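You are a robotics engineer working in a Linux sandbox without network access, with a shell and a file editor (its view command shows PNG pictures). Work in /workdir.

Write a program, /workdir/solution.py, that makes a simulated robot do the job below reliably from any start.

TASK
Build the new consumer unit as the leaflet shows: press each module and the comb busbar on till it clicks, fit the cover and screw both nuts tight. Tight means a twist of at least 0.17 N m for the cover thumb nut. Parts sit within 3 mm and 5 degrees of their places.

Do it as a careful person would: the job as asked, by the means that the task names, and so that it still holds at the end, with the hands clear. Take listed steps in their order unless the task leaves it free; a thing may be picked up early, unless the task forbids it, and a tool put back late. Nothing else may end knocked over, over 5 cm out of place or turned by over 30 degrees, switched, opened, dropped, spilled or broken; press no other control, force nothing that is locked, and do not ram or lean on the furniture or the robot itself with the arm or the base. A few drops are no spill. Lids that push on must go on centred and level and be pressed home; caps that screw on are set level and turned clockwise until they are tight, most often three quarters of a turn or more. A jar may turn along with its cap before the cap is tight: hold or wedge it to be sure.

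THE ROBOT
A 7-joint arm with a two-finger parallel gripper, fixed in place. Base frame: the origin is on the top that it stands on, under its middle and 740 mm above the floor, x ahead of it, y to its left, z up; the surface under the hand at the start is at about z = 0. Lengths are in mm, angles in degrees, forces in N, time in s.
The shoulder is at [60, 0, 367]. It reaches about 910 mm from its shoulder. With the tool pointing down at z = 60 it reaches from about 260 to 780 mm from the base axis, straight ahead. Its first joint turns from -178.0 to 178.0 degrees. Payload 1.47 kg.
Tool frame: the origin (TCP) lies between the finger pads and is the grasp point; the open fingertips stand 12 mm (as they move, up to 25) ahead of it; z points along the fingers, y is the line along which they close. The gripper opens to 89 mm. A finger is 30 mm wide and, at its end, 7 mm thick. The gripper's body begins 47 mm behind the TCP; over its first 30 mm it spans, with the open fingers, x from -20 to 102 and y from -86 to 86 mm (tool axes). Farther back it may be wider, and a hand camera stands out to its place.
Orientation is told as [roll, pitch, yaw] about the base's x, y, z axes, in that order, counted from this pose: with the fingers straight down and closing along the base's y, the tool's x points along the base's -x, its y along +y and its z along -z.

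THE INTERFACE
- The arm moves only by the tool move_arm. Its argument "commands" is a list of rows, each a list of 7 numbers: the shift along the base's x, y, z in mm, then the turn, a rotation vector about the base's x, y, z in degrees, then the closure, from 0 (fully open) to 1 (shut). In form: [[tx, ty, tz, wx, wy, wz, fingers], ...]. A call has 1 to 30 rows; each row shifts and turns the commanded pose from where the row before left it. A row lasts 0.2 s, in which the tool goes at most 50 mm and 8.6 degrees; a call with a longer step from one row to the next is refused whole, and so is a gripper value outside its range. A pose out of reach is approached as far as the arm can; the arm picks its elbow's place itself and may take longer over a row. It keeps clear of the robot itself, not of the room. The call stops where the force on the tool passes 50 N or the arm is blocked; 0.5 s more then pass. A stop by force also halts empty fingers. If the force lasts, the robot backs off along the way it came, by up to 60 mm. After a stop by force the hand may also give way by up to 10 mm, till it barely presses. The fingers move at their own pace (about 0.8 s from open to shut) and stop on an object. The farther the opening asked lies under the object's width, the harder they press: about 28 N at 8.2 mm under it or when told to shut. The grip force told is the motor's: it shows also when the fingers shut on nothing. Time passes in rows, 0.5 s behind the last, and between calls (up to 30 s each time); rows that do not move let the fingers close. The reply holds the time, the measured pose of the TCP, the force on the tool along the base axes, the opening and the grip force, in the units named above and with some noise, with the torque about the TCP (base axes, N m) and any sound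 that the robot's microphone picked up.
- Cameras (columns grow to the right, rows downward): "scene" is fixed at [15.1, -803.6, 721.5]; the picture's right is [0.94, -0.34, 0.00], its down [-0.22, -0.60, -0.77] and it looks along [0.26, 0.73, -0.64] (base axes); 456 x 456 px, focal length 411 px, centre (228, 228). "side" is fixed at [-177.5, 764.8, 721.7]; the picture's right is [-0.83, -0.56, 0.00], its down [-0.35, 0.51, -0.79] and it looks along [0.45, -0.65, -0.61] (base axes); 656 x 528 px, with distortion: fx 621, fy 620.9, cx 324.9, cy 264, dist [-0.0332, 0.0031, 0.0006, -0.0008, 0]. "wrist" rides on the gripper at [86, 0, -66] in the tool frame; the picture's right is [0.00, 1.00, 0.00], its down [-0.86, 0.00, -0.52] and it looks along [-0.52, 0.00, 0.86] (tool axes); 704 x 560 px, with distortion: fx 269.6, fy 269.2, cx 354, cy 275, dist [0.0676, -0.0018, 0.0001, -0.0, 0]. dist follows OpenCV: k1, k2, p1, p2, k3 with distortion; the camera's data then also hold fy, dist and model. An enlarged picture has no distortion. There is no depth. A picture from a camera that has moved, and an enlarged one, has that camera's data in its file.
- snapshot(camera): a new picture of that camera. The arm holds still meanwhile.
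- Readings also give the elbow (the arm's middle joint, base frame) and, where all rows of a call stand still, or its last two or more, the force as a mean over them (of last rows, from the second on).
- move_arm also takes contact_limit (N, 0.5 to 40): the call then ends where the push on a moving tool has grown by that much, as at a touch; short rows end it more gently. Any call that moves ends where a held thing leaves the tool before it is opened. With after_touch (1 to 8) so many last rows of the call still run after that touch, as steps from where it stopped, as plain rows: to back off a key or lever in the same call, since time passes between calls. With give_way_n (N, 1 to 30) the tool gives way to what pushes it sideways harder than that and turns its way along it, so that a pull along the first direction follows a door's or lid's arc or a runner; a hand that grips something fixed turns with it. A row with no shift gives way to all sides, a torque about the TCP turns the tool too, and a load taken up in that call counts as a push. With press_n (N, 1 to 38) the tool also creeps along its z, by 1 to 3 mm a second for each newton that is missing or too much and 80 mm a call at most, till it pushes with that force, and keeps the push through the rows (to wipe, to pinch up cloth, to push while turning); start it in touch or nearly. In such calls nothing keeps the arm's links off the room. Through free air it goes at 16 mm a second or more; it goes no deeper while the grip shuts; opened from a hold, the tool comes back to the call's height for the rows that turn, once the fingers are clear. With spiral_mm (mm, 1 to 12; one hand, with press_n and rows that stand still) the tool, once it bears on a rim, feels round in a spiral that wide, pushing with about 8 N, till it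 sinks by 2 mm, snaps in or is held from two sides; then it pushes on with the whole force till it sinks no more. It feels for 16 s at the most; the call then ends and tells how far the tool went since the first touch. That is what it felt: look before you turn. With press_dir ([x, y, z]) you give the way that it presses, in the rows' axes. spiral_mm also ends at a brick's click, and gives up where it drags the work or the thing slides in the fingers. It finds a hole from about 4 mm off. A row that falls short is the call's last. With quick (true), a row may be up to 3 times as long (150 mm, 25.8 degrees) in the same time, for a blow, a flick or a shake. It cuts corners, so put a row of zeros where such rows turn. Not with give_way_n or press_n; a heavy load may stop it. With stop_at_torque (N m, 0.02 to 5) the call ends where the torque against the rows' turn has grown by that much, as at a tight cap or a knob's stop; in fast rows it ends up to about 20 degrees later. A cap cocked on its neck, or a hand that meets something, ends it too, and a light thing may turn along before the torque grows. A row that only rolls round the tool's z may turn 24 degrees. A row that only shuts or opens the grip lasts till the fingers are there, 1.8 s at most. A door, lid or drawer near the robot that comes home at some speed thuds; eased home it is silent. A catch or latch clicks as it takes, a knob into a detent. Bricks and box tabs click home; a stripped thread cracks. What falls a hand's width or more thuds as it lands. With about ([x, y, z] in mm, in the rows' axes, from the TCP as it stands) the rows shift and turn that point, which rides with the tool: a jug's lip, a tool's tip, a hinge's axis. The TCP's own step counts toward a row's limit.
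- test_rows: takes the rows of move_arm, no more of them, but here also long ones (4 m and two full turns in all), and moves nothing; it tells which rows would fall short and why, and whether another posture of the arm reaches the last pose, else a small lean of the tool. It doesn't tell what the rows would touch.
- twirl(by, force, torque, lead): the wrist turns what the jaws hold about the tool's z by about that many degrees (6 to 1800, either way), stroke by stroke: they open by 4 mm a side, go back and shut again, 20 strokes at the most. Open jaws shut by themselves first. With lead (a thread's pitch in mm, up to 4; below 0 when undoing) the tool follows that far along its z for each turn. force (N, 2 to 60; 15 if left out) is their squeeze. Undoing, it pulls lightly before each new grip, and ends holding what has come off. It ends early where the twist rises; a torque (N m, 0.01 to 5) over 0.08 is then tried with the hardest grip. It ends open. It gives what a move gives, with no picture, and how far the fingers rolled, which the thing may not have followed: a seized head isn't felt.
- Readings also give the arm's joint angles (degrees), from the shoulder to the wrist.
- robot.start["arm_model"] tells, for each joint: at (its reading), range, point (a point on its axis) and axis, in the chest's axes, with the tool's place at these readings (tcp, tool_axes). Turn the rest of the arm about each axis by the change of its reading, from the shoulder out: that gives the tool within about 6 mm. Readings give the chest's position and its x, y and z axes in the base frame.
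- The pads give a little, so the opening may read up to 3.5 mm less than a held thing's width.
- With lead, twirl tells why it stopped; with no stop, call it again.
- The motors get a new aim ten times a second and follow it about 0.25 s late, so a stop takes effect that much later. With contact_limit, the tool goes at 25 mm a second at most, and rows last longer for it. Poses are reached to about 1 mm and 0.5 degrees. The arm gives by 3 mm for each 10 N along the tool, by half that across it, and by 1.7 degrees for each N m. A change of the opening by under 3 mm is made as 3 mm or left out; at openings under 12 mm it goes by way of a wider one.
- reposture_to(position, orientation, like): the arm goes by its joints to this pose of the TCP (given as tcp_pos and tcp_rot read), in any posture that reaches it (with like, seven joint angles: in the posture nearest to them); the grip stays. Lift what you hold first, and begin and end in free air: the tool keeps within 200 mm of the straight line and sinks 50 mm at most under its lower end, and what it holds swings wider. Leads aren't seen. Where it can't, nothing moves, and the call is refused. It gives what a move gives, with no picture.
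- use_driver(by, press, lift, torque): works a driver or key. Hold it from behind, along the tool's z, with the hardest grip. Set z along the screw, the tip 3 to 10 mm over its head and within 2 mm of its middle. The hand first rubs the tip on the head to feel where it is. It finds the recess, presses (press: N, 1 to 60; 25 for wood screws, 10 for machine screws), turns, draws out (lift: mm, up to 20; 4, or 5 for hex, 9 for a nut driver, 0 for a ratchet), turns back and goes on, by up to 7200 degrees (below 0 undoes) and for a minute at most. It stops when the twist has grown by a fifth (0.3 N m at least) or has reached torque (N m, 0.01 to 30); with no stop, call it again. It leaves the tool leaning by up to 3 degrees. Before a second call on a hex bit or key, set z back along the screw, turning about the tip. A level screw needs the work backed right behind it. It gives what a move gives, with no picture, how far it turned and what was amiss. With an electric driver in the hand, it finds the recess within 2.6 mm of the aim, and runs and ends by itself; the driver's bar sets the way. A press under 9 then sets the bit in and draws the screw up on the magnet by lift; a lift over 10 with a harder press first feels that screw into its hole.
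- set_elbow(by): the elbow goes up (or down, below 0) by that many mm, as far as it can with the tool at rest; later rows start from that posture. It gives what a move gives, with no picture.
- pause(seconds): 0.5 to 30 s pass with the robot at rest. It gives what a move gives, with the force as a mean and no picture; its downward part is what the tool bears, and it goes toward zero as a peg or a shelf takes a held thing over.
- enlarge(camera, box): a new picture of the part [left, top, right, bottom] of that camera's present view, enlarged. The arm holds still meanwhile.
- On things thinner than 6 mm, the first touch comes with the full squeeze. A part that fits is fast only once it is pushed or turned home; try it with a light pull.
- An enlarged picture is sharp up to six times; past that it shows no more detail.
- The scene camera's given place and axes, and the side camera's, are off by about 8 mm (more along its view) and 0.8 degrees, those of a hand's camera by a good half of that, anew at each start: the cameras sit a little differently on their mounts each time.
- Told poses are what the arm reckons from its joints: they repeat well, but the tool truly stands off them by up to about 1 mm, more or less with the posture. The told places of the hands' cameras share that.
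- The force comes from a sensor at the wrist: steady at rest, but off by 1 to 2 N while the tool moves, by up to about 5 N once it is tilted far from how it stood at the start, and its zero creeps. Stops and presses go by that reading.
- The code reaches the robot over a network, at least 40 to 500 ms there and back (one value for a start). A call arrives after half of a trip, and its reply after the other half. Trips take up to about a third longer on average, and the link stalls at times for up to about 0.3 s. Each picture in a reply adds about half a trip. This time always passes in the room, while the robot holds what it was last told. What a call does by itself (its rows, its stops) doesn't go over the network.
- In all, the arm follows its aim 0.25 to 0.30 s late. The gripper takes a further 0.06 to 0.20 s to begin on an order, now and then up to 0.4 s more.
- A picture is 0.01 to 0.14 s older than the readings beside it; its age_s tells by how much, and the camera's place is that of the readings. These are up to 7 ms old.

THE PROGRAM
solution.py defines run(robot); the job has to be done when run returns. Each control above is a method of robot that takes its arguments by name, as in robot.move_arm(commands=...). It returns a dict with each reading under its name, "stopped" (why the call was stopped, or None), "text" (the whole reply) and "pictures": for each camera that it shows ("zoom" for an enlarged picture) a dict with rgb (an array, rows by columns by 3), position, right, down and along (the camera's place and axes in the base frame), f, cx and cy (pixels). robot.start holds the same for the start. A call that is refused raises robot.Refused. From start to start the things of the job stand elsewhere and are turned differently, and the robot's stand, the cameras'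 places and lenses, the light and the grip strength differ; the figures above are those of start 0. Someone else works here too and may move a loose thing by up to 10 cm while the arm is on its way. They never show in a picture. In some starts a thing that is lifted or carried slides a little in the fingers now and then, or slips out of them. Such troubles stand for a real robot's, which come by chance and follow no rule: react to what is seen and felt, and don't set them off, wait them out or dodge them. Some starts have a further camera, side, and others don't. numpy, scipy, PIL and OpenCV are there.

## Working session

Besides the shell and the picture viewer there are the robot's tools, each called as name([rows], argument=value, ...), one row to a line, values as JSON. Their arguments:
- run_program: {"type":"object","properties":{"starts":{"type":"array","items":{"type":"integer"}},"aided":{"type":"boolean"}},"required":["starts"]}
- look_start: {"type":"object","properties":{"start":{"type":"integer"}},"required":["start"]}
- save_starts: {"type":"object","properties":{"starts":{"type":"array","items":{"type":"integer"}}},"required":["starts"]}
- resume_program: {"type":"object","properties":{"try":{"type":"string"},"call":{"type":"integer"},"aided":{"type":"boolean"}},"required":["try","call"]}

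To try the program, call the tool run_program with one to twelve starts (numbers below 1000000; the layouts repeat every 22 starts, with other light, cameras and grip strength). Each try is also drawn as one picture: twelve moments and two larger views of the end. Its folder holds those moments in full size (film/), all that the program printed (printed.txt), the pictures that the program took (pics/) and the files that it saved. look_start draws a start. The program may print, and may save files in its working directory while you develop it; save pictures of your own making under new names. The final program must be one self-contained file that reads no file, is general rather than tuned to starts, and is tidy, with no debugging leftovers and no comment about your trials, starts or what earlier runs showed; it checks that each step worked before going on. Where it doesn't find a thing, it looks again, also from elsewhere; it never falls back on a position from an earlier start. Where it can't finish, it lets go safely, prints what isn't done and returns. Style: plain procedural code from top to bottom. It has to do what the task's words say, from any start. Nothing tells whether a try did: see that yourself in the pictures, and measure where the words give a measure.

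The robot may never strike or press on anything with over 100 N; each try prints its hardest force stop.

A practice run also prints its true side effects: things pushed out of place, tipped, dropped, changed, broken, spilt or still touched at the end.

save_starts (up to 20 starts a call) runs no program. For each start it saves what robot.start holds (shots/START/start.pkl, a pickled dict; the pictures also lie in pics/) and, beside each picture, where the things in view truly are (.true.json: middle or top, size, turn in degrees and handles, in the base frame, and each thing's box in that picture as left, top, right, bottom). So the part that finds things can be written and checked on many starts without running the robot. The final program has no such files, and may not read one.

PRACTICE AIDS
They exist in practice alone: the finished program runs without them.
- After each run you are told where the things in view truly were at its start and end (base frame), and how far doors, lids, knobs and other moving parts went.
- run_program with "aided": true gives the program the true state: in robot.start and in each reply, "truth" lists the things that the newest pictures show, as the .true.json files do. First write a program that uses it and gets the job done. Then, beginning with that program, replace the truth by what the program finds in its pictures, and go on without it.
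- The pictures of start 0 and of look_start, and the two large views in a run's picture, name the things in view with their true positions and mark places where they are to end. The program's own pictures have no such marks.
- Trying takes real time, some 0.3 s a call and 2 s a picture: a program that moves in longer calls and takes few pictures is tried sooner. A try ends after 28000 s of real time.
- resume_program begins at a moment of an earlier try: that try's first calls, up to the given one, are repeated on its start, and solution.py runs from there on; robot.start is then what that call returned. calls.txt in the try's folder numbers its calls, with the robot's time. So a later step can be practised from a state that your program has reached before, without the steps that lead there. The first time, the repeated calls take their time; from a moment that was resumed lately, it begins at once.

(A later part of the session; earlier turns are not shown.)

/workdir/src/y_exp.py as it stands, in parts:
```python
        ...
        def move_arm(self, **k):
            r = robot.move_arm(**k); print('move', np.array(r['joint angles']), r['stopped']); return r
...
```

```bash
cd /workdir; grep -l "STOP move_arm" runs/*/log.txt | tr '\n' ' '; echo; grep -h "STOP move_arm" runs/0[23]*/log.txt | cut -c1-150 | sort | awk '{k=$6 $7 $8 $9 $10; if(c[k]++<6) print}' | head -30; for r in 034_start215 034_start238; do echo $r; grep -B7 -A4 "STOP move_arm" runs/$r/log.txt | cut -c1-190; done
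```

```text
runs/017_start112/log.txt runs/017_start113/log.txt runs/019_start111/log.txt runs/019_start112/log.txt runs/019_start113/log.txt runs/019_start114/log.txt runs/019_start115/log.txt runs/019_start116/log.txt runs/020_start101/log.txt runs/020_start117/log.txt runs/020_start119/log.txt runs/020_start120/log.txt runs/022_start102/log.txt runs/022_start107/log.txt runs/022_start110/log.txt runs/022_start118/log.txt runs/023_start125/log.txt runs/023_start126/log.txt runs/023_start130/log.txt runs/023_start131/log.txt runs/024_start134/log.txt runs/024_start136/log.txt runs/024_start137/log.txt runs/024_start138/log.txt runs/025_start141/log.txt runs/025_start144/log.txt runs/025_start146/log.txt runs/025_start150/log.txt runs/025_start151/log.txt runs/025_start160/log.txt runs/027_start145/log.txt runs/028_start146/log.txt runs/028_start149/log.txt runs/028_start154/log.txt runs/028_start155/log.txt runs/029_start178/log.txt runs/029_start182/log.txt runs/029_start189/log.txt runs/029_start190/log.txt runs/029_start193/log.txt runs/029_start194/log.txt runs/031_start190/log.txt runs/033_start208/log.txt runs/034_start215/log.txt runs/034_start226/log.txt runs/034_start227/log.txt runs/034_start230/log.txt runs/034_start231/log.txt runs/034_start234/log.txt runs/034_start238/log.txt 
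[119 v30 280s] STOP move_arm stopped in row 5: the held thing left the tool; the commanded pose is now the measured one [-243.6, -390.1, 127.0] 34.60 
[123 v28 306s] STOP move_arm stopped in row 1: the held thing left the tool; the commanded pose is now the measured one [201.3, -585.0, 97.9] 35.70
[151 v24 901s] STOP move_arm stopped in row 5: the held thing left the tool; the commanded pose is now the measured one [216.1, 150.9, 159.1] 6.80
[174 v31 1431s] STOP move_arm stopped in row 6: it sank and bears again, or is held from two sides; the commanded pose is now the measured one [308.6,
[178 v37 440s] STOP move_arm stopped in row 5: the held thing left the tool; the commanded pose is now the measured one [66.4, -494.2, 161.7] 35.60
[187 v42 396s] STOP move_arm stopped in row 5: the held thing left the tool; the commanded pose is now the measured one [216.2, -281.0, 181.4] 35.60
[205 v46 392s] STOP move_arm stopped in row 1: the held thing left the tool; the commanded pose is now the measured one [122.3, -328.1, 101.8] 35.50 [
[205 v46 450s] STOP move_arm stopped in row 5: the held thing left the tool; the commanded pose is now the measured one [146.3, -381.7, 180.8] 35.50
[221 v49 483s] STOP move_arm stopped in row 3: the held thing left the tool; the commanded pose is now the measured one [146.6, -382.6, 100.3] 35.50
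[230 v56 413s] STOP move_arm stopped in row 1: the held thing left the tool; the commanded pose is now the measured one [244.1, -371.8, 104.8] 35.10
[231 v48 476s] STOP move_arm stopped in row 4: the held thing left the tool; the commanded pose is now the measured one [216.4, -281.1, 167.2] 35.60
[254 v45 1124s] STOP move_arm stopped in row 3: the held thing left the tool; the commanded pose is now the measured one [142.8, 283.6, 100.0] 35.10
[267 v57 586s] STOP move_arm stopped in row 2: the force on the tool passed its limit at 50 N (the readings are from after the stop); the commanded po
[280 v64 475s] STOP move_arm stopped in row 5: the held thing left the tool; the commanded pose is now the measured one [228.1, 283.2, 191.7] 35.30
[306 v58 606s] STOP move_arm stopped in row 1: the arm was blocked (arm near the robot's body); the commanded pose is now the measured one [346.4, -30
[315 v59 617s] STOP move_arm stopped in row 1: the arm was blocked (arm near the robot's body); the commanded pose is now the measured one [357.4, -90
[316 v59 618s] STOP move_arm stopped in row 1: the arm was blocked (arm near the robot's body); the commanded pose is now the measured one [357.4, -90
[350 v71 684s] STOP move_arm stopped in row 4: the held thing left the tool; the commanded pose is now the measured one [224.0, -434.4, 167.1] 35.30
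[357 v86 822s] STOP move_arm stopped in row 3: the held thing left the tool; the commanded pose is now the measured one [186.0, 320.0, 100.9] 35.30
[399 v96 942s] STOP move_arm stopped in row 3: the held thing left the tool; the commanded pose is now the measured one [441.5, -158.9, 52.2] 35.30
[409 v115 983s] STOP move_arm stopped in row 3: the held thing left the tool; the commanded pose is now the measured one [208.5, 185.6, 105.0] 35.20
[414 v99 978s] STOP move_arm stopped in row 6: the held thing left the tool; the commanded pose is now the measured one [440.3, -158.8, 153.2] 35.30
[427 v118 1016s] STOP move_arm stopped in row 3: the held thing left the tool; the commanded pose is now the measured one [211.2, 186.0, 102.5] 35.20
[459 v103 769s] STOP move_arm stopped in row 6: it sank and bears again, or is held from two sides; the commanded pose is now the measured one [262.4,
[461 v105 878s] STOP move_arm stopped in row 6: it sank and bears again, or is held from two sides; the commanded pose is now the measured one [309.7,
[461 v86 848s] STOP move_arm stopped in row 2: the force on the tool passed its limit at 51 N (the readings are from after the stop); the commanded po
[488 v103 991s] STOP move_arm stopped in row 2: the held thing left the tool; the commanded pose is now the measured one [218.5, -325.4, 122.3] 35.30
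[494 v113 1081s] STOP move_arm stopped in row 6: it sank and bears again, or is held from two sides; the commanded pose is now the measured one [310.2
[496 v103 879s] STOP move_arm stopped in row 6: the held thing left the tool; the commanded pose is now the measured one [105.9, -439.2, 154.8] 6.10
[503 v106 1047s] STOP move_arm stopped in row 6: it sank and bears again, or is held from two sides; the commanded pose is now the measured one [299.0
034_start215
[458 v86 843s] reach TOUCH 2.87
[458 v86 843s] lowered [0.9 0.8 0.8]
[459 v86 845s] press 14 {} [-2.7, 1.0, 14.3] 
[459 v86 845s] at [1.2 1.2 0.7]
[460 v86 847s] press 22 {} [-4.5, 1.6, 21.2] 
[460 v86 847s] at [1.4 1.2 0.5]
[461 v86 848s] SOUND ['heard: snap']
[461 v86 848s] STOP move_arm stopped in row 2: the force on the tool passed its limit at 51 N (the readings are from after the stop); the commanded pose is now the measured one [260.6, -170.
[461 v86 848s] press 30 {} [-0.4, 6.0, 3.5] 
[461 v86 848s] at [-1.2  0.9 -0.4]
[462 v86 850s] press 3 {} [0.7, 7.5, 2.3] 
[469 v88 861s] seated 0.95 [ 0.2 -0.2  0.5] [-0.   0.2 -0.1]
--
[637 v117 1132s] sight [0.  0.4 0.1] off [ 0.1  0.2 30.5] [ 0.   0.  -0.3]
[638 v117 1134s] lowered [ 0.2 -0.6  0.3]
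[639 v118 1134s] in hand 0.97 [-0.1 -0.2  0.3] [ 0.  0. -0.]
[639 v118 1134s] sight [-0.1  0.2  0.1] off [ 0.3 -0.5 14. ] [0.  0.  0.3]
[643 v118 1140s] lowered [-0.8  0.6 -0.3]
[644 v118 1141s] reach TOUCH 11.22
[644 v118 1141s] lowered [-0.4  0.1  9.2]
[645 v118 1154s] STOP move_arm stopped in row 6: it sank and bears again, or is held from two sides; the commanded pose is now the measured one [261.0, 13.2, 134.6] 24.00 [  80.   17.  -89. 
[645 v118 1154s] press 8 {'spiral_mm': 3} [-1.5, 0.3, 1.1] time_s: 1153.8 | tcp_pos: [261.0, 13.2, 134.6] | tcp_rot: [-1.3, -0.4, -119.4] | force: [-1.5, 0.3, 1.1] | mean force: [-0.61, -0.1
[645 v118 1154s] at [-0.5  0.1  6.4]
[646 v118 1218s] twirl [0.1 1.  2.8] time_s: 1217.5 | tcp_pos: [260.4, 12.7, 131.0] | tcp_rot: [0.1, -0.9, 119.3] | force: [-0.4, 0.5, -0.1] | mean force: [-0.45, 0.39, -0.15] | torque: [-0.
[649 v118 1289s] twirl [-0.2  0.4  0.3] time_s: 1289.4 | tcp_pos: [260.4, 13.5, 128.5] | tcp_rot: [0.7, -0.8, 120.4] | force: [-0.1, 0.6, -0.2] | mean force: [-0.39, 0.32, -0.41] | torque: [
034_start238
[263 v57 579s] lowered [ 0.3  0.1 -0.2]
[264 v57 581s] reach TOUCH 3.31
[264 v57 581s] lowered [-0.2 -0.1  1.3]
[265 v57 583s] press 14 {} [-3.9, -1.4, 11.9] 
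[265 v57 583s] at [-0.3 -0.1  1.1]
[266 v57 585s] press 22 {} [-8.0, -2.1, 21.3] 
[266 v57 585s] at [-0.3 -0.1  1. ]
[267 v57 586s] STOP move_arm stopped in row 2: the force on the tool passed its limit at 50 N (the readings are from after the stop); the commanded pose is now the measured one [477.2, 39.2,
[267 v57 586s] press 30 {} [0.0, -0.6, 0.5] 
[267 v57 586s] at [ 0.1 -1.   0.9]
[268 v57 588s] SOUND ['heard: snap']
[268 v57 588s] press 37 {} [-15.4, -2.5, 36.8] 
--
[590 v118 1220s] sight [ 0.1 -0.7  0.2] off [ 1.2 -1.2 29.7] [0.1 0.2 0.4]
[595 v118 1228s] lowered [-0.4 -0.1  0.2]
[596 v119 1228s] in hand 0.97 [-0.1  0.1 -0. ] [ 0. -0. -0.]
[596 v119 1228s] sight [ 0.  -0.9  0.3] off [-0.3 -0.1 14.2] [0.1 0.1 0.5]
[600 v119 1234s] lowered [ 1.1 -0.   0.9]
[601 v119 1235s] reach TOUCH 12.41
[601 v119 1235s] lowered [ 0.7  0.5 10.4]
[602 v119 1248s] STOP move_arm stopped in row 6: it sank and bears again, or is held from two sides; the commanded pose is now the measured one [581.2, 144.7, 137.8] 24.80 [ 17.  28.  -1. 11
[602 v119 1248s] press 8 {'spiral_mm': 3} [0.1, -0.4, 0.4] time_s: 1247.9 | tcp_pos: [581.2, 144.7, 137.8] | tcp_rot: [-0.6, 0.3, 104.8] | force: [0.1, -0.4, 0.4] | mean force: [0.42, -0.49,
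[602 v119 1248s] at [-1.3 -0.2  6.6]
[603 v119 1310s] twirl [ 0.1 -0.   4.4] time_s: 1310.1 | tcp_pos: [581.5, 144.3, 135.6] | tcp_rot: [-0.9, 0.0, 4.6] | force: [-0.1, 0.0, -0.1] | mean force: [-0.51, 0.04, 0.01] | torque: [0.
[606 v119 1379s] twirl [-0.  -0.6  1.2] time_s: 1379.0 | tcp_pos: [581.1, 143.8, 132.4] | tcp_rot: [-0.2, 0.2, 4.0] | force: [0.4, 0.2, -0.2] | mean force: [0.26, 0.29, -0.28] | torque: [-0.
```

```bash
cd /workdir && python - <<'E'
L=[l.split() for l in open('runs/039_start333/calls.txt')]
t=[float(l[1]) for l in L]; s=''
for i in range(1,len(L)):
    k=L[i][3][0]
    s+=('\n%d:'%(i+1) if k=='e' and L[i-1][3][0]=='m' and L[i+1][3][0]=='m' and L[i-2][3][0]!='e' and s.count('m',s.rfind('\n'))>9 else '')+('%s%.1f '%(k,t[i]-t[i-1]) if k in 'mt' else k)
print(s)
E
```

```text
rererererererererrererererererrerem6.2 rem1.3 m4.6 m1.5 m1.6 m1.2 m1.9 rrrrrrem1.2 m1.0 m1.1 m1.0 m4.6 m1.9 m1.7 m1.2 m1.7 rerem5.8 rem1.3 m4.6 m1.5 m1.0 m1.0 m1.1 m1.0 m1.7 m1.2 m2.0 rrrem1.9 m3.7 em1.2 m1.1 m1.0 m0.9 em1.5 m1.9 m1.8 m1.8 m1.9 m1.6 m1.3 m1.4 rerererem5.1 rem4.5 m1.5 m1.0 m1.0 m1.1 m1.6 m1.3 m1.6 rrrem1.2 m1.1 m1.0 m1.1 m3.7 em1.2 m1.0 m1.1 m1.0 m1.0 em1.2 m1.1 m1.0 m1.1 m1.3 m1.8 m1.7 m1.2 m1.5 rerererem4.4 rem4.5 m1.5 m1.0 m1.0 m1.7 m1.2 m1.7 rrrem1.2 m1.1 m3.7 em1.3 m1.0 m1.0 m1.1 m0.9 em1.2 m1.1 m1.2 m1.9 m2.0 m1.3 m1.4 rerererem4.2 rem1.2 m1.1 m1.0 m4.4 m1.4 m1.0 m1.1 m1.6 m1.3 m1.6 rrem1.4 m1.1 m1.0 m1.1 m3.7 em1.2 m1.0 m0.9 em1.5 m1.9 m2.1 m1.2 m1.4 rerererem4.8 rem1.2 m1.1 m1.0 m1.0 m4.4 m1.4 m1.0 m1.1 m1.8 m1.3 m1.6 rrrem1.2 m1.1 m1.0 m1.0 m3.8 em1.3 m1.1 m0.8 em1.2 m1.1 m1.3 m1.9 m1.8 m1.8 m1.1 m1.9 m1.8 m2.5 m1.2 m1.5 rerererem5.2 rem4.6 m1.5 m1.0 m1.0 m1.7 m1.2 m1.7 rrrem1.3 m1.8 m3.7 em1.3 m1.0 m0.9 em1.3 m1.1 m1.0 m1.0 m1.4 m1.8 m2.5 m1.2 m1.5 rerererem4.9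 rem4.5 m1.5 m1.6 m1.2 m1.7 rrem1.3 m3.7 em2.9 m1.0 m1.1 m1.0 m0.9 em1.4 m1.1 m1.0 m1.1 m1.2 m1.9 m1.8 m1.3 m1.4 rererrerem4.1 rem1.2 m4.3 m1.5 m1.6 m1.3 m1.6 rrrem1.3 m1.0 m1.1 m1.0 m3.2 em1.3 m1.1 m1.0 m1.0 m1.4 em2.6 m1.8 m1.9 m1.8 m1.9 m2.0 m1.3 m1.4 rerererem4.2 rem1.1 m1.1 m1.0 m4.7 m1.4 m1.6 m1.3 m1.8 rrrrrrrem4.7 m1.9 m1.6 m1.2 m1.7 rerem3.4 rem1.1 m4.7 m1.4 m1.1 m1.6 m1.3 m1.8 rrrrrrem1.3 m1.0 m1.0 m1.1 m1.6 em1.6 em1.6 m1.9 m2.0 m1.3 m1.0 rerererem3.7 rem1.3 m1.1 m4.6 m1.5 m1.6 m1.2 m1.9 rrrrrrem1.5 m1.0 m2.6 em1.5 m1.0 m1.7 em2.1 m1.6 m1.3 m1.4 rererrerem2.9 rem4.8 m1.4 m1.0 m1.7 m1.3 m1.6 rrrrem2.0 m1.0 m1.1 m1.0 m1.2 em1.3 m1.0 m1.1 m1.0 m1.3 em1.2 m1.0 m1.1 m1.0 m1.3 t61.3 m1.2 m1.8 t60.9 m1.3 m1.8 t43.8 m1.5 m1.2 m1.0 rererrerem2.6 rem1.2 m1.0 m1.1 m1.0 m4.6 m1.5 m1.0 m1.1 m1.0 m1.0 m1.9 m1.2 m1.9 rrem2.5 em1.4 m1.3 em1.5 m4.3 t63.3 m1.2 m4.3 t64.6 m1.2 m4.2 t25.7 m1.4 m1.3 m1.0 rerem1.4 
```

```bash
cd /workdir && python - <<'E'
L=[l.split() for l in open('runs/039_start333/calls.txt')]
t=[float(l[1]) for l in L]
d=[0]+[round(b-a,1) for a,b in zip(t,t[1:])]
for i in range(len(d)-8):
    if d[i:i+7]==[1.9,1.8,1.8,1.1,1.9,1.8,2.5]: print([(L[k][0],L[k][3][0],d[k]) for k in range(i-4,i+10)])
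E
cat > src/x_press.py <<'E'
def run(robot):
    g = 1 - 35 / 88.7
    print('start', robot.start['tcp_pos'], robot.start['force'], robot.start['finger_gap'])
    for f in FORCES:
        r = robot.move_arm(commands=[[0] * 6 + [g]] * 6, press_n=f, press_dir=[0, 0, -1])
        print(f, r['time_s'], r['tcp_pos'], r['tcp_rot'], r['force'], r['finger_gap'], r['stopped'], 'snap' in r['text'])
        if 'snap' in r['text']: break
    r = robot.move_arm(commands=[[0] * 6 + [g]] * 6, press_n=3, press_dir=[0, 0, -1])
    print(3, r['time_s'], r['tcp_pos'], r['force'])
E
(echo "FORCES=(22,30,37,38)"; cat src/x_press.py) > solution.py
```

```text
[('255', 'e', 0.2), ('256', 'm', 1.2), ('257', 'm', 1.1), ('258', 'm', 1.3), ('259', 'm', 1.9), ('260', 'm', 1.8), ('261', 'm', 1.8), ('262', 'm', 1.1), ('263', 'm', 1.9), ('264', 'm', 1.8), ('265', 'm', 2.5), ('266', 'm', 1.2), ('267', 'm', 1.5), ('268', 'r', 1.8)]
```

resume_program(try="039_start333", call=260)

```text
start 333: the program ran to its end; ended at 449 s after 5 calls; force stops 0; side effects: cu orange is still touched; picture: runs/040_start333/film.png
truly, at the start (base frame, mm): consumer unit cover middle [517.0, 390.0, 41.0], turned 16.0 degrees; red isolator switch middle [233.0, 584.0, 18.0], turned -84.0 degrees; earth leakage breaker middle [269.0, -208.0, 46.0], turned -88.0 degrees; purple toggle breaker middle [266.0, -109.0, 46.0], turned -88.0 degrees; blue toggle breaker middle [220.0, 299.0, 46.0], turned -85.0 degrees; orange toggle breaker middle [271.0, -262.0, 46.0], turned -88.0 degrees; yellow toggle breaker middle [207.0, 451.0, 46.0], turned -85.0 degrees; green toggle breaker middle [267.0, -154.0, 46.0], turned -88.0 degrees; grey blanking module middle [217.0, 344.0, 41.0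], turned -85.0 degrees; comb busbar middle [409.0, -110.0, 8.0], turned -91.0 degrees; cover thumb nut middle [441.0, -263.0, 11.0], turned 7.0 degrees; cover thumb nut middle [423.0, -320.0, 11.0], turned 42.0 degrees; slotted stand middle [214.0, 375.0, 11.0], turned -85.0 degrees; consumer unit leaflet middle [547.0, -12.0, 133.0], turned -88.0 degrees
truly, at the end (base frame, mm): consumer unit cover middle [517.0, 390.0, 41.0], turned 16.0 degrees; red isolator switch middle [310.0, 172.0, 67.0], turned -90.0 degrees; earth leakage breaker middle [310.0, 136.0, 67.0], turned -90.0 degrees; purple toggle breaker middle [310.0, 109.0, 67.0], turned -90.0 degrees; blue toggle breaker middle [310.0, 91.0, 67.0], turned -90.0 degrees; orange toggle breaker middle [310.0, 72.0, 68.0], turned -90.0 degrees; yellow toggle breaker middle [207.0, 451.0, 46.0], turned -85.0 degrees; green toggle breaker middle [267.0, -154.0, 46.0], turned -88.0 degrees; grey blanking module middle [217.0, 344.0, 41.0], turned -85.0 degrees; comb busbar middle [409.0, -110.0, 8.0], turned -91.0 degrees; cover thumb nut middle [441.0, -263.0, 11.0], turned 7.0 degrees; cover thumb nut middle [423.0, -320.0, 11.0], turned 42.0 degrees; grooved block middle [369.0, -150.0, 8.0], turned -89.0 degrees; consumer unit leaflet middle [547.0, -12.0, 133.0], turned -88.0 degrees; slotted stand middle [269.0, -186.0, 11.0], turned -88.0 degrees; slotted stand middle [214.0, 375.0, 11.0], turned -85.0 degrees
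start [310.3, 63.8, 101.3] [-7.1, -3.1, 21.4] 45.1
22 441.1 [310.3, 63.8, 101.2] [-0.2, -0.8, 89.8] [-7.1, -2.9, 21.0] 45.1 None False
30 443.0 [310.4, 63.8, 101.1] [0.0, -0.9, 89.8] [-9.1, -4.7, 29.6] 45.1 None False
37 444.8 [310.8, 62.9, 98.7] [0.0, -0.5, 90.0] [-10.5, -5.6, 35.2] 44.9 None False
38 446.6 [310.8, 63.0, 98.6] [0.0, -0.5, 90.0] [-10.8, -5.9, 37.3] 44.9 None False
3 448.5 [310.3, 64.4, 100.2] [0.1, 3.6, 0.5]
```

```bash
cd /workdir && (echo "FORCES=(30,37,38)"; cat src/x_press.py) > solution.py
```

```text
(no output)
```

resume_program(try="039_start333", call=260)

```text
start 333: the program ran to its end; ended at 447 s after 4 calls; force stops 0; side effects: cu orange is still touched; picture: runs/041_start333/film.png
truly, at the start (base frame, mm): consumer unit cover middle [517.0, 390.0, 41.0], turned 16.0 degrees; red isolator switch middle [233.0, 584.0, 18.0], turned -84.0 degrees; earth leakage breaker middle [269.0, -208.0, 46.0], turned -88.0 degrees; purple toggle breaker middle [266.0, -109.0, 46.0], turned -88.0 degrees; blue toggle breaker middle [220.0, 299.0, 46.0], turned -85.0 degrees; orange toggle breaker middle [271.0, -262.0, 46.0], turned -88.0 degrees; yellow toggle breaker middle [207.0, 451.0, 46.0], turned -85.0 degrees; green toggle breaker middle [267.0, -154.0, 46.0], turned -88.0 degrees; grey blanking module middle [217.0, 344.0, 41.0], turned -85.0 degrees; comb busbar middle [409.0, -110.0, 8.0], turned -91.0 degrees; cover thumb nut middle [441.0, -263.0, 11.0], turned 7.0 degrees; cover thumb nut middle [423.0, -320.0, 11.0], turned 42.0 degrees; slotted stand middle [214.0, 375.0, 11.0], turned -85.0 degrees; consumer unit leaflet middle [547.0, -12.0, 133.0], turned -88.0 degrees
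truly, at the end (base frame, mm): consumer unit cover middle [517.0, 390.0, 41.0], turned 16.0 degrees; red isolator switch middle [310.0, 172.0, 67.0], turned -90.0 degrees; earth leakage breaker middle [310.0, 136.0, 67.0], turned -90.0 degrees; purple toggle breaker middle [310.0, 109.0, 67.0], turned -90.0 degrees; blue toggle breaker middle [310.0, 91.0, 67.0], turned -90.0 degrees; orange toggle breaker middle [310.0, 72.0, 68.0], turned -90.0 degrees; yellow toggle breaker middle [207.0, 451.0, 46.0], turned -85.0 degrees; green toggle breaker middle [267.0, -154.0, 46.0], turned -88.0 degrees; grey blanking module middle [217.0, 344.0, 41.0], turned -85.0 degrees; comb busbar middle [409.0, -110.0, 8.0], turned -91.0 degrees; cover thumb nut middle [441.0, -263.0, 11.0], turned 7.0 degrees; cover thumb nut middle [423.0, -320.0, 11.0], turned 42.0 degrees; grooved block middle [369.0, -150.0, 8.0], turned -89.0 degrees; consumer unit leaflet middle [547.0, -12.0, 133.0], turned -88.0 degrees; slotted stand middle [269.0, -186.0, 11.0], turned -88.0 degrees; slotted stand middle [214.0, 375.0, 11.0], turned -85.0 degrees
start [310.3, 63.8, 101.3] [-7.1, -3.1, 21.4] 45.1
30 441.1 [310.4, 63.8, 101.1] [0.0, -0.9, 89.9] [-9.2, -4.8, 29.6] 45.1 None False
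37 443.0 [310.5, 62.6, 98.7] [0.0, -0.6, 90.0] [-11.1, -5.6, 37.0] 44.9 None False
38 444.8 [310.5, 62.7, 98.6] [0.0, -0.5, 90.0] [-11.8, -4.6, 36.9] 44.9 None False
3 446.6 [310.0, 64.2, 100.2] [1.2, 1.4, 0.3]
```

```bash
cd /workdir && grep -A6 "passed its limit" runs/034_start238/log.txt | cut -c1-110; grep -c "passed its limit" runs/*/log.txt | grep -v ":0"; python - <<'E'
import glob,re,collections
snap=collections.defaultdict(collections.Counter); slip=collections.defaultdict(list); fails=collections.Counter()
for f in sorted(glob.glob('/workdir/runs/0[23]*/log.txt')):
    if int(f.split('/')[-2][:3])<22: continue
    kind=None; z=None; heard=False
    for l in open(f):
        l=l.split('] ',1)[-1]
        if l.startswith('====='): kind='bus' if 'busbar' in l else 'blank' if 'blank' in l else 'mod'
        if 'heard: snap' in l and l.startswith('SOUND'): heard=True
        if "didn't click" in l: fails[kind]+=1
        m=re.match(r'press (\d+) \{\}',l)
        if m:
            F=int(m[1])
            if heard: snap[kind][F]+=1; heard=False
        m=re.match(r'(at|lowered) \[\s*(\S+)\s+(\S+)\s+([^\]\s]+)',l)
        if m:
            n=float(m[4])
            if m[1]=='at' and z is not None and F>9 and z-n>1.9 and n<-1: slip[kind].append((F,round(z-n,1)))
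            z=n
for k in snap: print(k,'snap',sorted(snap[k].items()),'noclick',fails[k],'slips',sorted(collections.Counter(F for F,_ in slip[k]).items()),sorted(d for _,d in slip[k])[::max(1,len(slip[k])//10)])
E
```

```text
[267 v57 586s] STOP move_arm stopped in row 2: the force on the tool passed its limit at 50 N (the readings ar
[267 v57 586s] press 30 {} [0.0, -0.6, 0.5] 
[267 v57 586s] at [ 0.1 -1.   0.9]
[268 v57 588s] SOUND ['heard: snap']
[268 v57 588s] press 37 {} [-15.4, -2.5, 36.8] 
[268 v57 588s] at [-0.7 -0.4 -2.7]
[269 v57 590s] press 3 {} [1.8, -1.0, 2.3] 
runs/019_start112/log.txt:1
runs/034_start215/log.txt:1
runs/034_start238/log.txt:1
mod snap [(3, 138), (14, 38), (22, 60), (30, 110), (37, 6)] noclick 1 slips [(14, 1), (30, 35), (37, 6)] [2.0, 2.3, 2.7, 2.9, 2.9, 3.0, 3.2, 3.3, 3.5, 3.6, 3.7]
blank snap [(3, 18), (14, 10), (22, 9), (30, 11)] noclick 11 slips [(30, 13), (37, 2)] [1.9, 2.0, 2.1, 2.4, 2.4, 2.6, 2.6, 2.8, 2.9, 3.0, 3.1, 3.3, 3.4, 3.4, 3.6]
bus snap [(3, 10), (14, 12), (22, 16), (30, 6)] noclick 0 slips [] []
```

```bash
cd /workdir && cp old/final_038.py solution.py && md5sum solution.py old/final_038.py && wc solution.py && ls src old
```

```text
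d106f347d733ee688f1ab0b1e5243dd5  solution.py
d106f347d733ee688f1ab0b1e5243dd5  old/final_038.py
 1612 10898 83520 solution.py
old:
e1.py
e2.py
e3.py
e4.py
final_032.py
final_035.py
final_036.py
final_038.py
kin0.py
src_019
src_020
src_022
src_024
src_027
src_029
src_030
src_031
src_033
src_034
src_036
src_038
src_c3
x1.py

src:
a_head.py
b_models.py
c_vision.py
d_detect.py
e_plan.py
f_motion.py
g_steps.py
h_job.py
x_press.py
y_exp.py
y_res.py
y_run.py
z_dev.py
z_drop.py
z_slide.py
```

```bash
cd /workdir && cat src/h_job.py
```

```text
# ---------------------------------------------------------------- handling the parts

def find_nearby(robot, part, least):
    """Search for a part where it is thought to be: in two close views, and in two wider ones if those leave doubt."""
    views = []
    for joints, margin in zip(viewpoints(part, 4), (60, 60, 130, 130)):
        travel(robot, joints)
        views.append(look(robot, around(part, margin)))
        if len(views) == 2 and find(part, views, PLAIN, middle(part), 200):
            return True
    return find(part, views, least, middle(part), 220, fallen=True)


def locate(robot, part):
    """Find a part's exact pose; where it isn't as last seen, look over the whole bench, each time from elsewhere."""
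    last = part['pose']
    if last is not None and find_nearby(robot, part, SURE):
        return
    for radius, least in ((440, SURE), (330, 0.9 * SURE), (520, 0.8 * SURE)):
        part['pose'] = None
        take_stock(survey(robot, radius))
        if part['pose'] is not None and find_nearby(robot, part, least):
            return
    part['pose'] = last
    if last is None or not find_nearby(robot, part, 0.8 * SURE):
        raise LookupError("it can't be found")


def reach(robot, T, limit=8):
    """Move the tool to T with care. Gives how far short of it a touch, or the arm's reach, ended the move."""
    reply = glide(robot, T, contact_limit=limit)
    short = apart(T, state['tool'])[0]
    log('reach', reply['stopped'] or ('SHORT' if short > 3 else None), short)
    check_hold()
    return short if reply['stopped'] or short > 3 else 0.0


def approach(robot, ways, kind):
    """Go to the upper end of the bare or the laden way, and give that way."""
    state['tried'] = [ways]
    travel(robot, ways[kind]['joints'])
    return ways[kind]


def leave(robot, way):
    """Take the way out from where the tool is."""
    start = state['tool']
    for step, speed in ((way['corner'], 40), (way['hover'], 100)):
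        glide(robot, step @ start, speed)
        check_hold()


def see_in_hand(part, view):
    """Fit the held part in a view: close to how it was gripped, unless it has plainly slid or turned between the pads."""
    tool, pads = state['tool'], shift(z=fingertip(state['gap']) - 10)

    def fitted(nudge, slack):
        trial = dict(part, pose=tool @ pads @ nudge @ inv(pads) @ part['gripped'])
        return fit(trial, [view], scenery(part), slack, (3, 2.5, 2, 1.5, 1, 0.8, 0.8), tool[:3, :3])[:2]

    T, edges = fitted(np.eye(4), (1.5, 0.5, 1.5, 0.4, 0.5, 0.4))
    slid = apart(T, tool @ part['gripped'])[0] > 2.5
    if slid or edges < 0.75:
        nudges = [shift(z=z) @ turn(y=lean) for z in (-3, 0, 5, 10, 15) for lean in (-10, -5, 0, 5, 10)]
        moved, most = max((fitted(nudge, (3, 0.5, 3, 1, 4, 1)) for nudge in nudges), key=lambda found: found[1])
        log('loose', edges, most)
        if slid or most > max(edges + 0.15, 0.4):
            T, part['gripped'] = moved, inv(tool) @ moved
    log('in hand', edges, part, inv(tool) @ T)
    part.update(pose=T, in_hand=inv(tool) @ T)


def check_grip(part, plan, view):
    """Raise if the held part no longer sits in the fingers as the plan needs it to."""
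    see_in_hand(part, view)
    distance, angle = apart(plan['grip'], inv(part['in_hand']))
    if distance > 2.5 or angle > 3:
        state['tried'] = []
        raise RuntimeError('it has moved in the fingers')


def go_down(robot, part, plan):
    """Bring the open fingers to a part as planned, after a last look at it."""
    ways, planned = plan['pick'], part['pose']
    set_gap(robot, ways['gap'])
    way = approach(robot, ways, 'bare')
    sure, T = judge(part, planned, [look(robot, around(part, 25))], scenery(part), 4)
    log('hover', part, T, sure, apart(planned, T))
    if sure < 0.7 * SURE or apart(planned, T)[0] > 6:
        state['missed'].append(middle(part))
        raise RuntimeError("it isn't where it was")
    part['pose'], T = T, T @ plan['grip']
    settle(robot, way['hover'] @ T, 0.6)
    start = state['tool']
    if reach(robot, way['corner'] @ T) > 3 or reach(robot, T) > 3:
        glide(robot, start, 60)
        raise RuntimeError("the fingers didn't get down to it")
    settle(robot, T, 0.6)


def take(robot, part, plan):
    """Grip a part as planned and lift it."""
    go_down(robot, part, plan)
    in_hand = inv(state['tool']) @ part['pose']
    part.update(gripped=in_hand, in_hand=in_hand, width=plan['width'], seating=plan['seating'])
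    set_gap(robot, plan['width'] - 10)
    log('grip', state['gap'], DEV['reply']['grip_force'], DEV['reply']['force'])
    if not -4.5 < state['gap'] - plan['width'] < 2.5:
        state['missed'].append(middle(part))
        let_go(robot, plan['pick'])
        raise RuntimeError("the fingers didn't close on it as they should")
    state.update(held=part, missed=[])
    leave(robot, plan['pick']['laden'])


def let_go(robot, ways):
    state['held'] = None
    set_gap(robot, ways['gap'])
    leave(robot, ways['bare'])


def put_down(robot, part, plan):
    """Stand the held part on the bench."""
    way = approach(robot, plan['place'], 'laden')
    check_grip(part, plan, look(robot, around(part, 15)))
    T = plan['target'] @ inv(part['in_hand'])
    settle(robot, way['hover'] @ T, 0.6)
    start = state['tool']
    if reach(robot, way['corner'] @ T) > 3 or reach(robot, shift(z=-4) @ T, 4) > 8:
        glide(robot, start, 60)
        raise RuntimeError('it met something on its way down to the bench')
    log('put', part['pose'][2, 3] - plan['target'][2, 3])
    let_go(robot, plan['place'])


def slide(robot, part, plan):
    """Draw a part along the bench under the fingertips."""
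    go_down(robot, part, plan)
    if reach(robot, shift(z=-9) @ state['tool'], 3):
        step = (plan['target'] - part['pose'])[:3, 3]
        rows = [[0] * 6 + [state['closure']]] * 3 + [[*step / 12, 0, 0, 0, state['closure']]] * 12
        note(robot.move_arm(commands=np.array(rows).tolist(), press_n=8, press_dir=[0, 0, -1]))
        log('slid', DEV['reply']['text'])
        part['pose'] = plan['target']
    leave(robot, plan['place']['bare'])


# ---------------------------------------------------------------- fitting the parts

def built_unit():
    """The unit and what is already fitted to it, as one thing."""
    fitted = [shifted(things[name]['shape'], things[name]['seat'][:3, 3]) for name in state['built'][1:]]
    return dict(things['unit'], shape=np.vstack([things['unit']['shape'], *fitted]))


def press(robot, force, strokes=np.zeros((6, 2)), **options):
    """Push down with a force, shifting by the strokes along and across the rail meanwhile."""
    rows = [[*things['unit']['pose'][:3, :2] @ stroke, 0, 0, 0, state['closure']] for stroke in strokes]
    note(robot.move_arm(commands=np.array(rows).tolist(), press_n=force, press_dir=[0, 0, -1], **options))
    log('press', force, options, DEV['reply']['force'], DEV['reply']['text'] if options else '')
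    check_hold()


def height_over(part, seat):
    return part['pose'][2, 3] - seat[2, 3]


def line_up(robot, part, plan):
    """Lower the held part to just over its seat, steering by pictures that show both. Gives the seat as last seen."""
    part['seat'], built = inv(things['unit']['pose']) @ plan['target'], built_unit()
    approach(robot, plan['place'], 'laden')
    for aside, height in part['stages'] + part['stages'][-1:]:
        target = dict(part, pose=built['pose'] @ part['seat'])
        view = look(robot, np.vstack([around(part, 15), around(target, 30)]))
        check_grip(part, plan, view)
        built['pose'] = fit(built, [view], [part], (3, 3, 0.5, 0.05, 0.05, 0.5), (3, 2, 1.5, 1, 0.8))[0]
        log('sight', (inv(things['unit']['pose']) @ built['pose'])[:3, 3], 'off', inv(built['pose'] @ part['seat']) @ part['pose'])
        stage = built['pose'] @ shift(aside, 0, height) @ part['seat']
        rise = max(0, height_over(part, stage))
        settle(robot, shift(z=rise) @ stage @ inv(part['in_hand']))
        if rise > 2 and reach(robot, stage @ inv(part['in_hand'])) > 1.5:
            break
        log('lowered', (inv(stage) @ part['pose'])[:3, 3])
    return built['pose'] @ part['seat']


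def set_on(robot, part, seat, highest):
    """Lower the held part till it bears on its seat. If it stays higher than that, it has met a rim: feel for the way in."""
    if height_over(part, seat) < 26:
        reach(robot, shift(z=-2 - height_over(part, seat)) @ state['tool'], 5)
    log('lowered', (inv(seat) @ part['pose'])[:3, 3])
    if highest < height_over(part, seat) < 26:
        if part['name'] in MODULES:
            press(robot, 9, np.repeat([(-0.7, 0), (0, 0), (0.7, 0), (0, -1), (0, 1), (0, -1), (0, 0)], (2, 8, 2, 2, 4, 2, 2), 0))
        else:
            press(robot, 8, spiral_mm=3)
        log('at', (inv(seat) @ part['pose'])[:3, 3])
    if height_over(part, seat) > highest:
        raise RuntimeError('it caught on its way down to its seat')


def press_home(robot, part, seat):
    """Press a module or the busbar on, harder and harder, till it is heard to click."""
    set_on(robot, part, seat, 3.5)
    for force in (14, 22, 30, 37, 38):
        if 'snap' not in state['heard']:
            press(robot, force)
            log('at', (inv(seat) @ part['pose'])[:3, 3])
            if height_over(part, seat) > 2.5:
                break
    bottomed = height_over(part, seat) < 0
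    press(robot, 3)
    if 'snap' not in state['heard']:
        if part['name'] == BLANK and bottomed:
            part['gripped'] = part['gripped'] @ turn(z=180)
        raise RuntimeError("it didn't click")


def screw_on(robot, part, seat):
    """Set a nut on its stud and turn it till the twist shows it to be tight. Each bout of strokes begins centred anew."""
    set_on(robot, part, seat, 8.1)
    state['held'], start, turns = None, state['tool'], 0
    for _ in range(16):
        reply = note(robot.twirl(by=1080, force=15, torque=0.25, lead=PITCH))
        state['closure'], turns = 1 - state['gap'] / 88.7, turns + abs(reply['fingers rolled']) / 360
        log('twirl', (inv(seat) @ state['tool'] @ part['in_hand'])[:3, 3], reply['text'])
        if 'torque asked for' in (reply['stopped'] or ''):
            return
        set_gap(robot, part['width'] + 14)
        glide(robot, shift(z=-min(turns * PITCH, 6)) @ start, rest=2)
    raise RuntimeError("it doesn't come tight")


def check_seat(robot, part):
    """Raise unless pictures from two sides, or from more where those leave doubt, show the part on its seat."""
    part['pose'] = T = things['unit']['pose'] @ part['seat']
    views = []
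    for joints in viewpoints(part, 4):
        travel(robot, joints)
        views.append(look(robot, around(part, 30)))
        if len(views) > 1:
            T, edges, _ = fit(part, views, scenery(part), (3,) * 6, (5, 4, 3, 2, 1.5, 1, 1))
            off = inv(things['unit']['pose']) @ T - part['seat']
            log('seated', edges, inv(part['pose']) @ T)
            if edges > 0.45 and (np.abs(off[:3, 3]) < (3, 3, 3.8)).all() and np.linalg.norm(off[:3, 2]) < np.radians(4.5):
                return
    part['pose'] = T
    raise RuntimeError("it doesn't sit in its place")


def carry_once(robot, part):
    """Take a part to its seat and make it fast there, or else to a better place on the bench. Gives whether it is fitted."""
    if state['held']:
        see_in_hand(part, look(robot, around(part, 15)))
    else:
        locate(robot, part)
    plan = plan_step(part)
    log('plan', plan['kind'], plan['width'], plan['place']['gap'], plan['grip'][:3, 3], plan['grip'][:3, 2], plan['target'][:3, 3])
    if plan['kind'] == 'slide':
        slide(robot, part, plan)
        return False
    if not state['held']:
        take(robot, part, plan)
    if plan['kind'] == 'aside':
        put_down(robot, part, plan)
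        state['shunned'].append(plan['place'])
        return False
    state['heard'] = ''
    seat = line_up(robot, part, plan)
    if part['name'] in NUTS:
        screw_on(robot, part, seat)
    elif part['name'] == 'cover':
        set_on(robot, part, seat, 1.8)
    else:
        press_home(robot, part, seat)
    let_go(robot, plan['place'])
    check_seat(robot, part)
    return True


def install(robot, part):
    """Fit a part. After a mishap begin anew from free air, and in another posture if that comes nearly as easy."""
    state.update(shunned=[], tried=[], missed=[])
    patience = 20
    while patience > 0:
        patience -= 1
        try:
            if carry_once(robot, part):
                state['built'].append(part['name'])
                return
        except (RuntimeError, LookupError, ValueError, robot.Refused) as trouble:
            print(f"{part['name']}: {trouble}")
            log('TROUBLE', part['name'], str(trouble))
            patience -= 6 * isinstance(trouble, LookupError)
            state['shunned'] += state['tried']
            lift(robot, TRAVEL_HEIGHT + 10)
            if state['held'] and state['gap'] < part['width'] - 5:
                state['held'] = None
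    raise RuntimeError(f"the {part['name']} can't be fitted")


def put_away(robot, part):
    """Stand the held part on a free spot; failing that, lower it where it is till it rests, and let it go."""
    try:
        plan = plan_aside(part, held_grip(part))
        if plan:
            put_down(robot, part, plan)
    except (RuntimeError, robot.Refused) as trouble:
        print(f"{part['name']}: {trouble}")
    if state['held']:
        glide(robot, shift(z=-5 - lowest(part['solid'], part['pose'])) @ state['tool'], contact_limit=4)
        state['held'] = None
        set_gap(robot, part['width'] + 10)


def run(robot):
    order = [*MODULES, 'busbar', 'cover', *NUTS]
    begin(robot)
    try:
        explore(robot)
        for name in order:
            log('=====', name)
            install(robot, things[name])
        print('The consumer unit is built.')
    except (RuntimeError, LookupError, ValueError, robot.Refused) as trouble:
        print(f"Stopped, since {trouble}. Not fitted: {', '.join(name for name in order if name not in state['built'])}.")
        if state['held']:
            put_away(robot, state['held'])
    lift(robot, 200)
```

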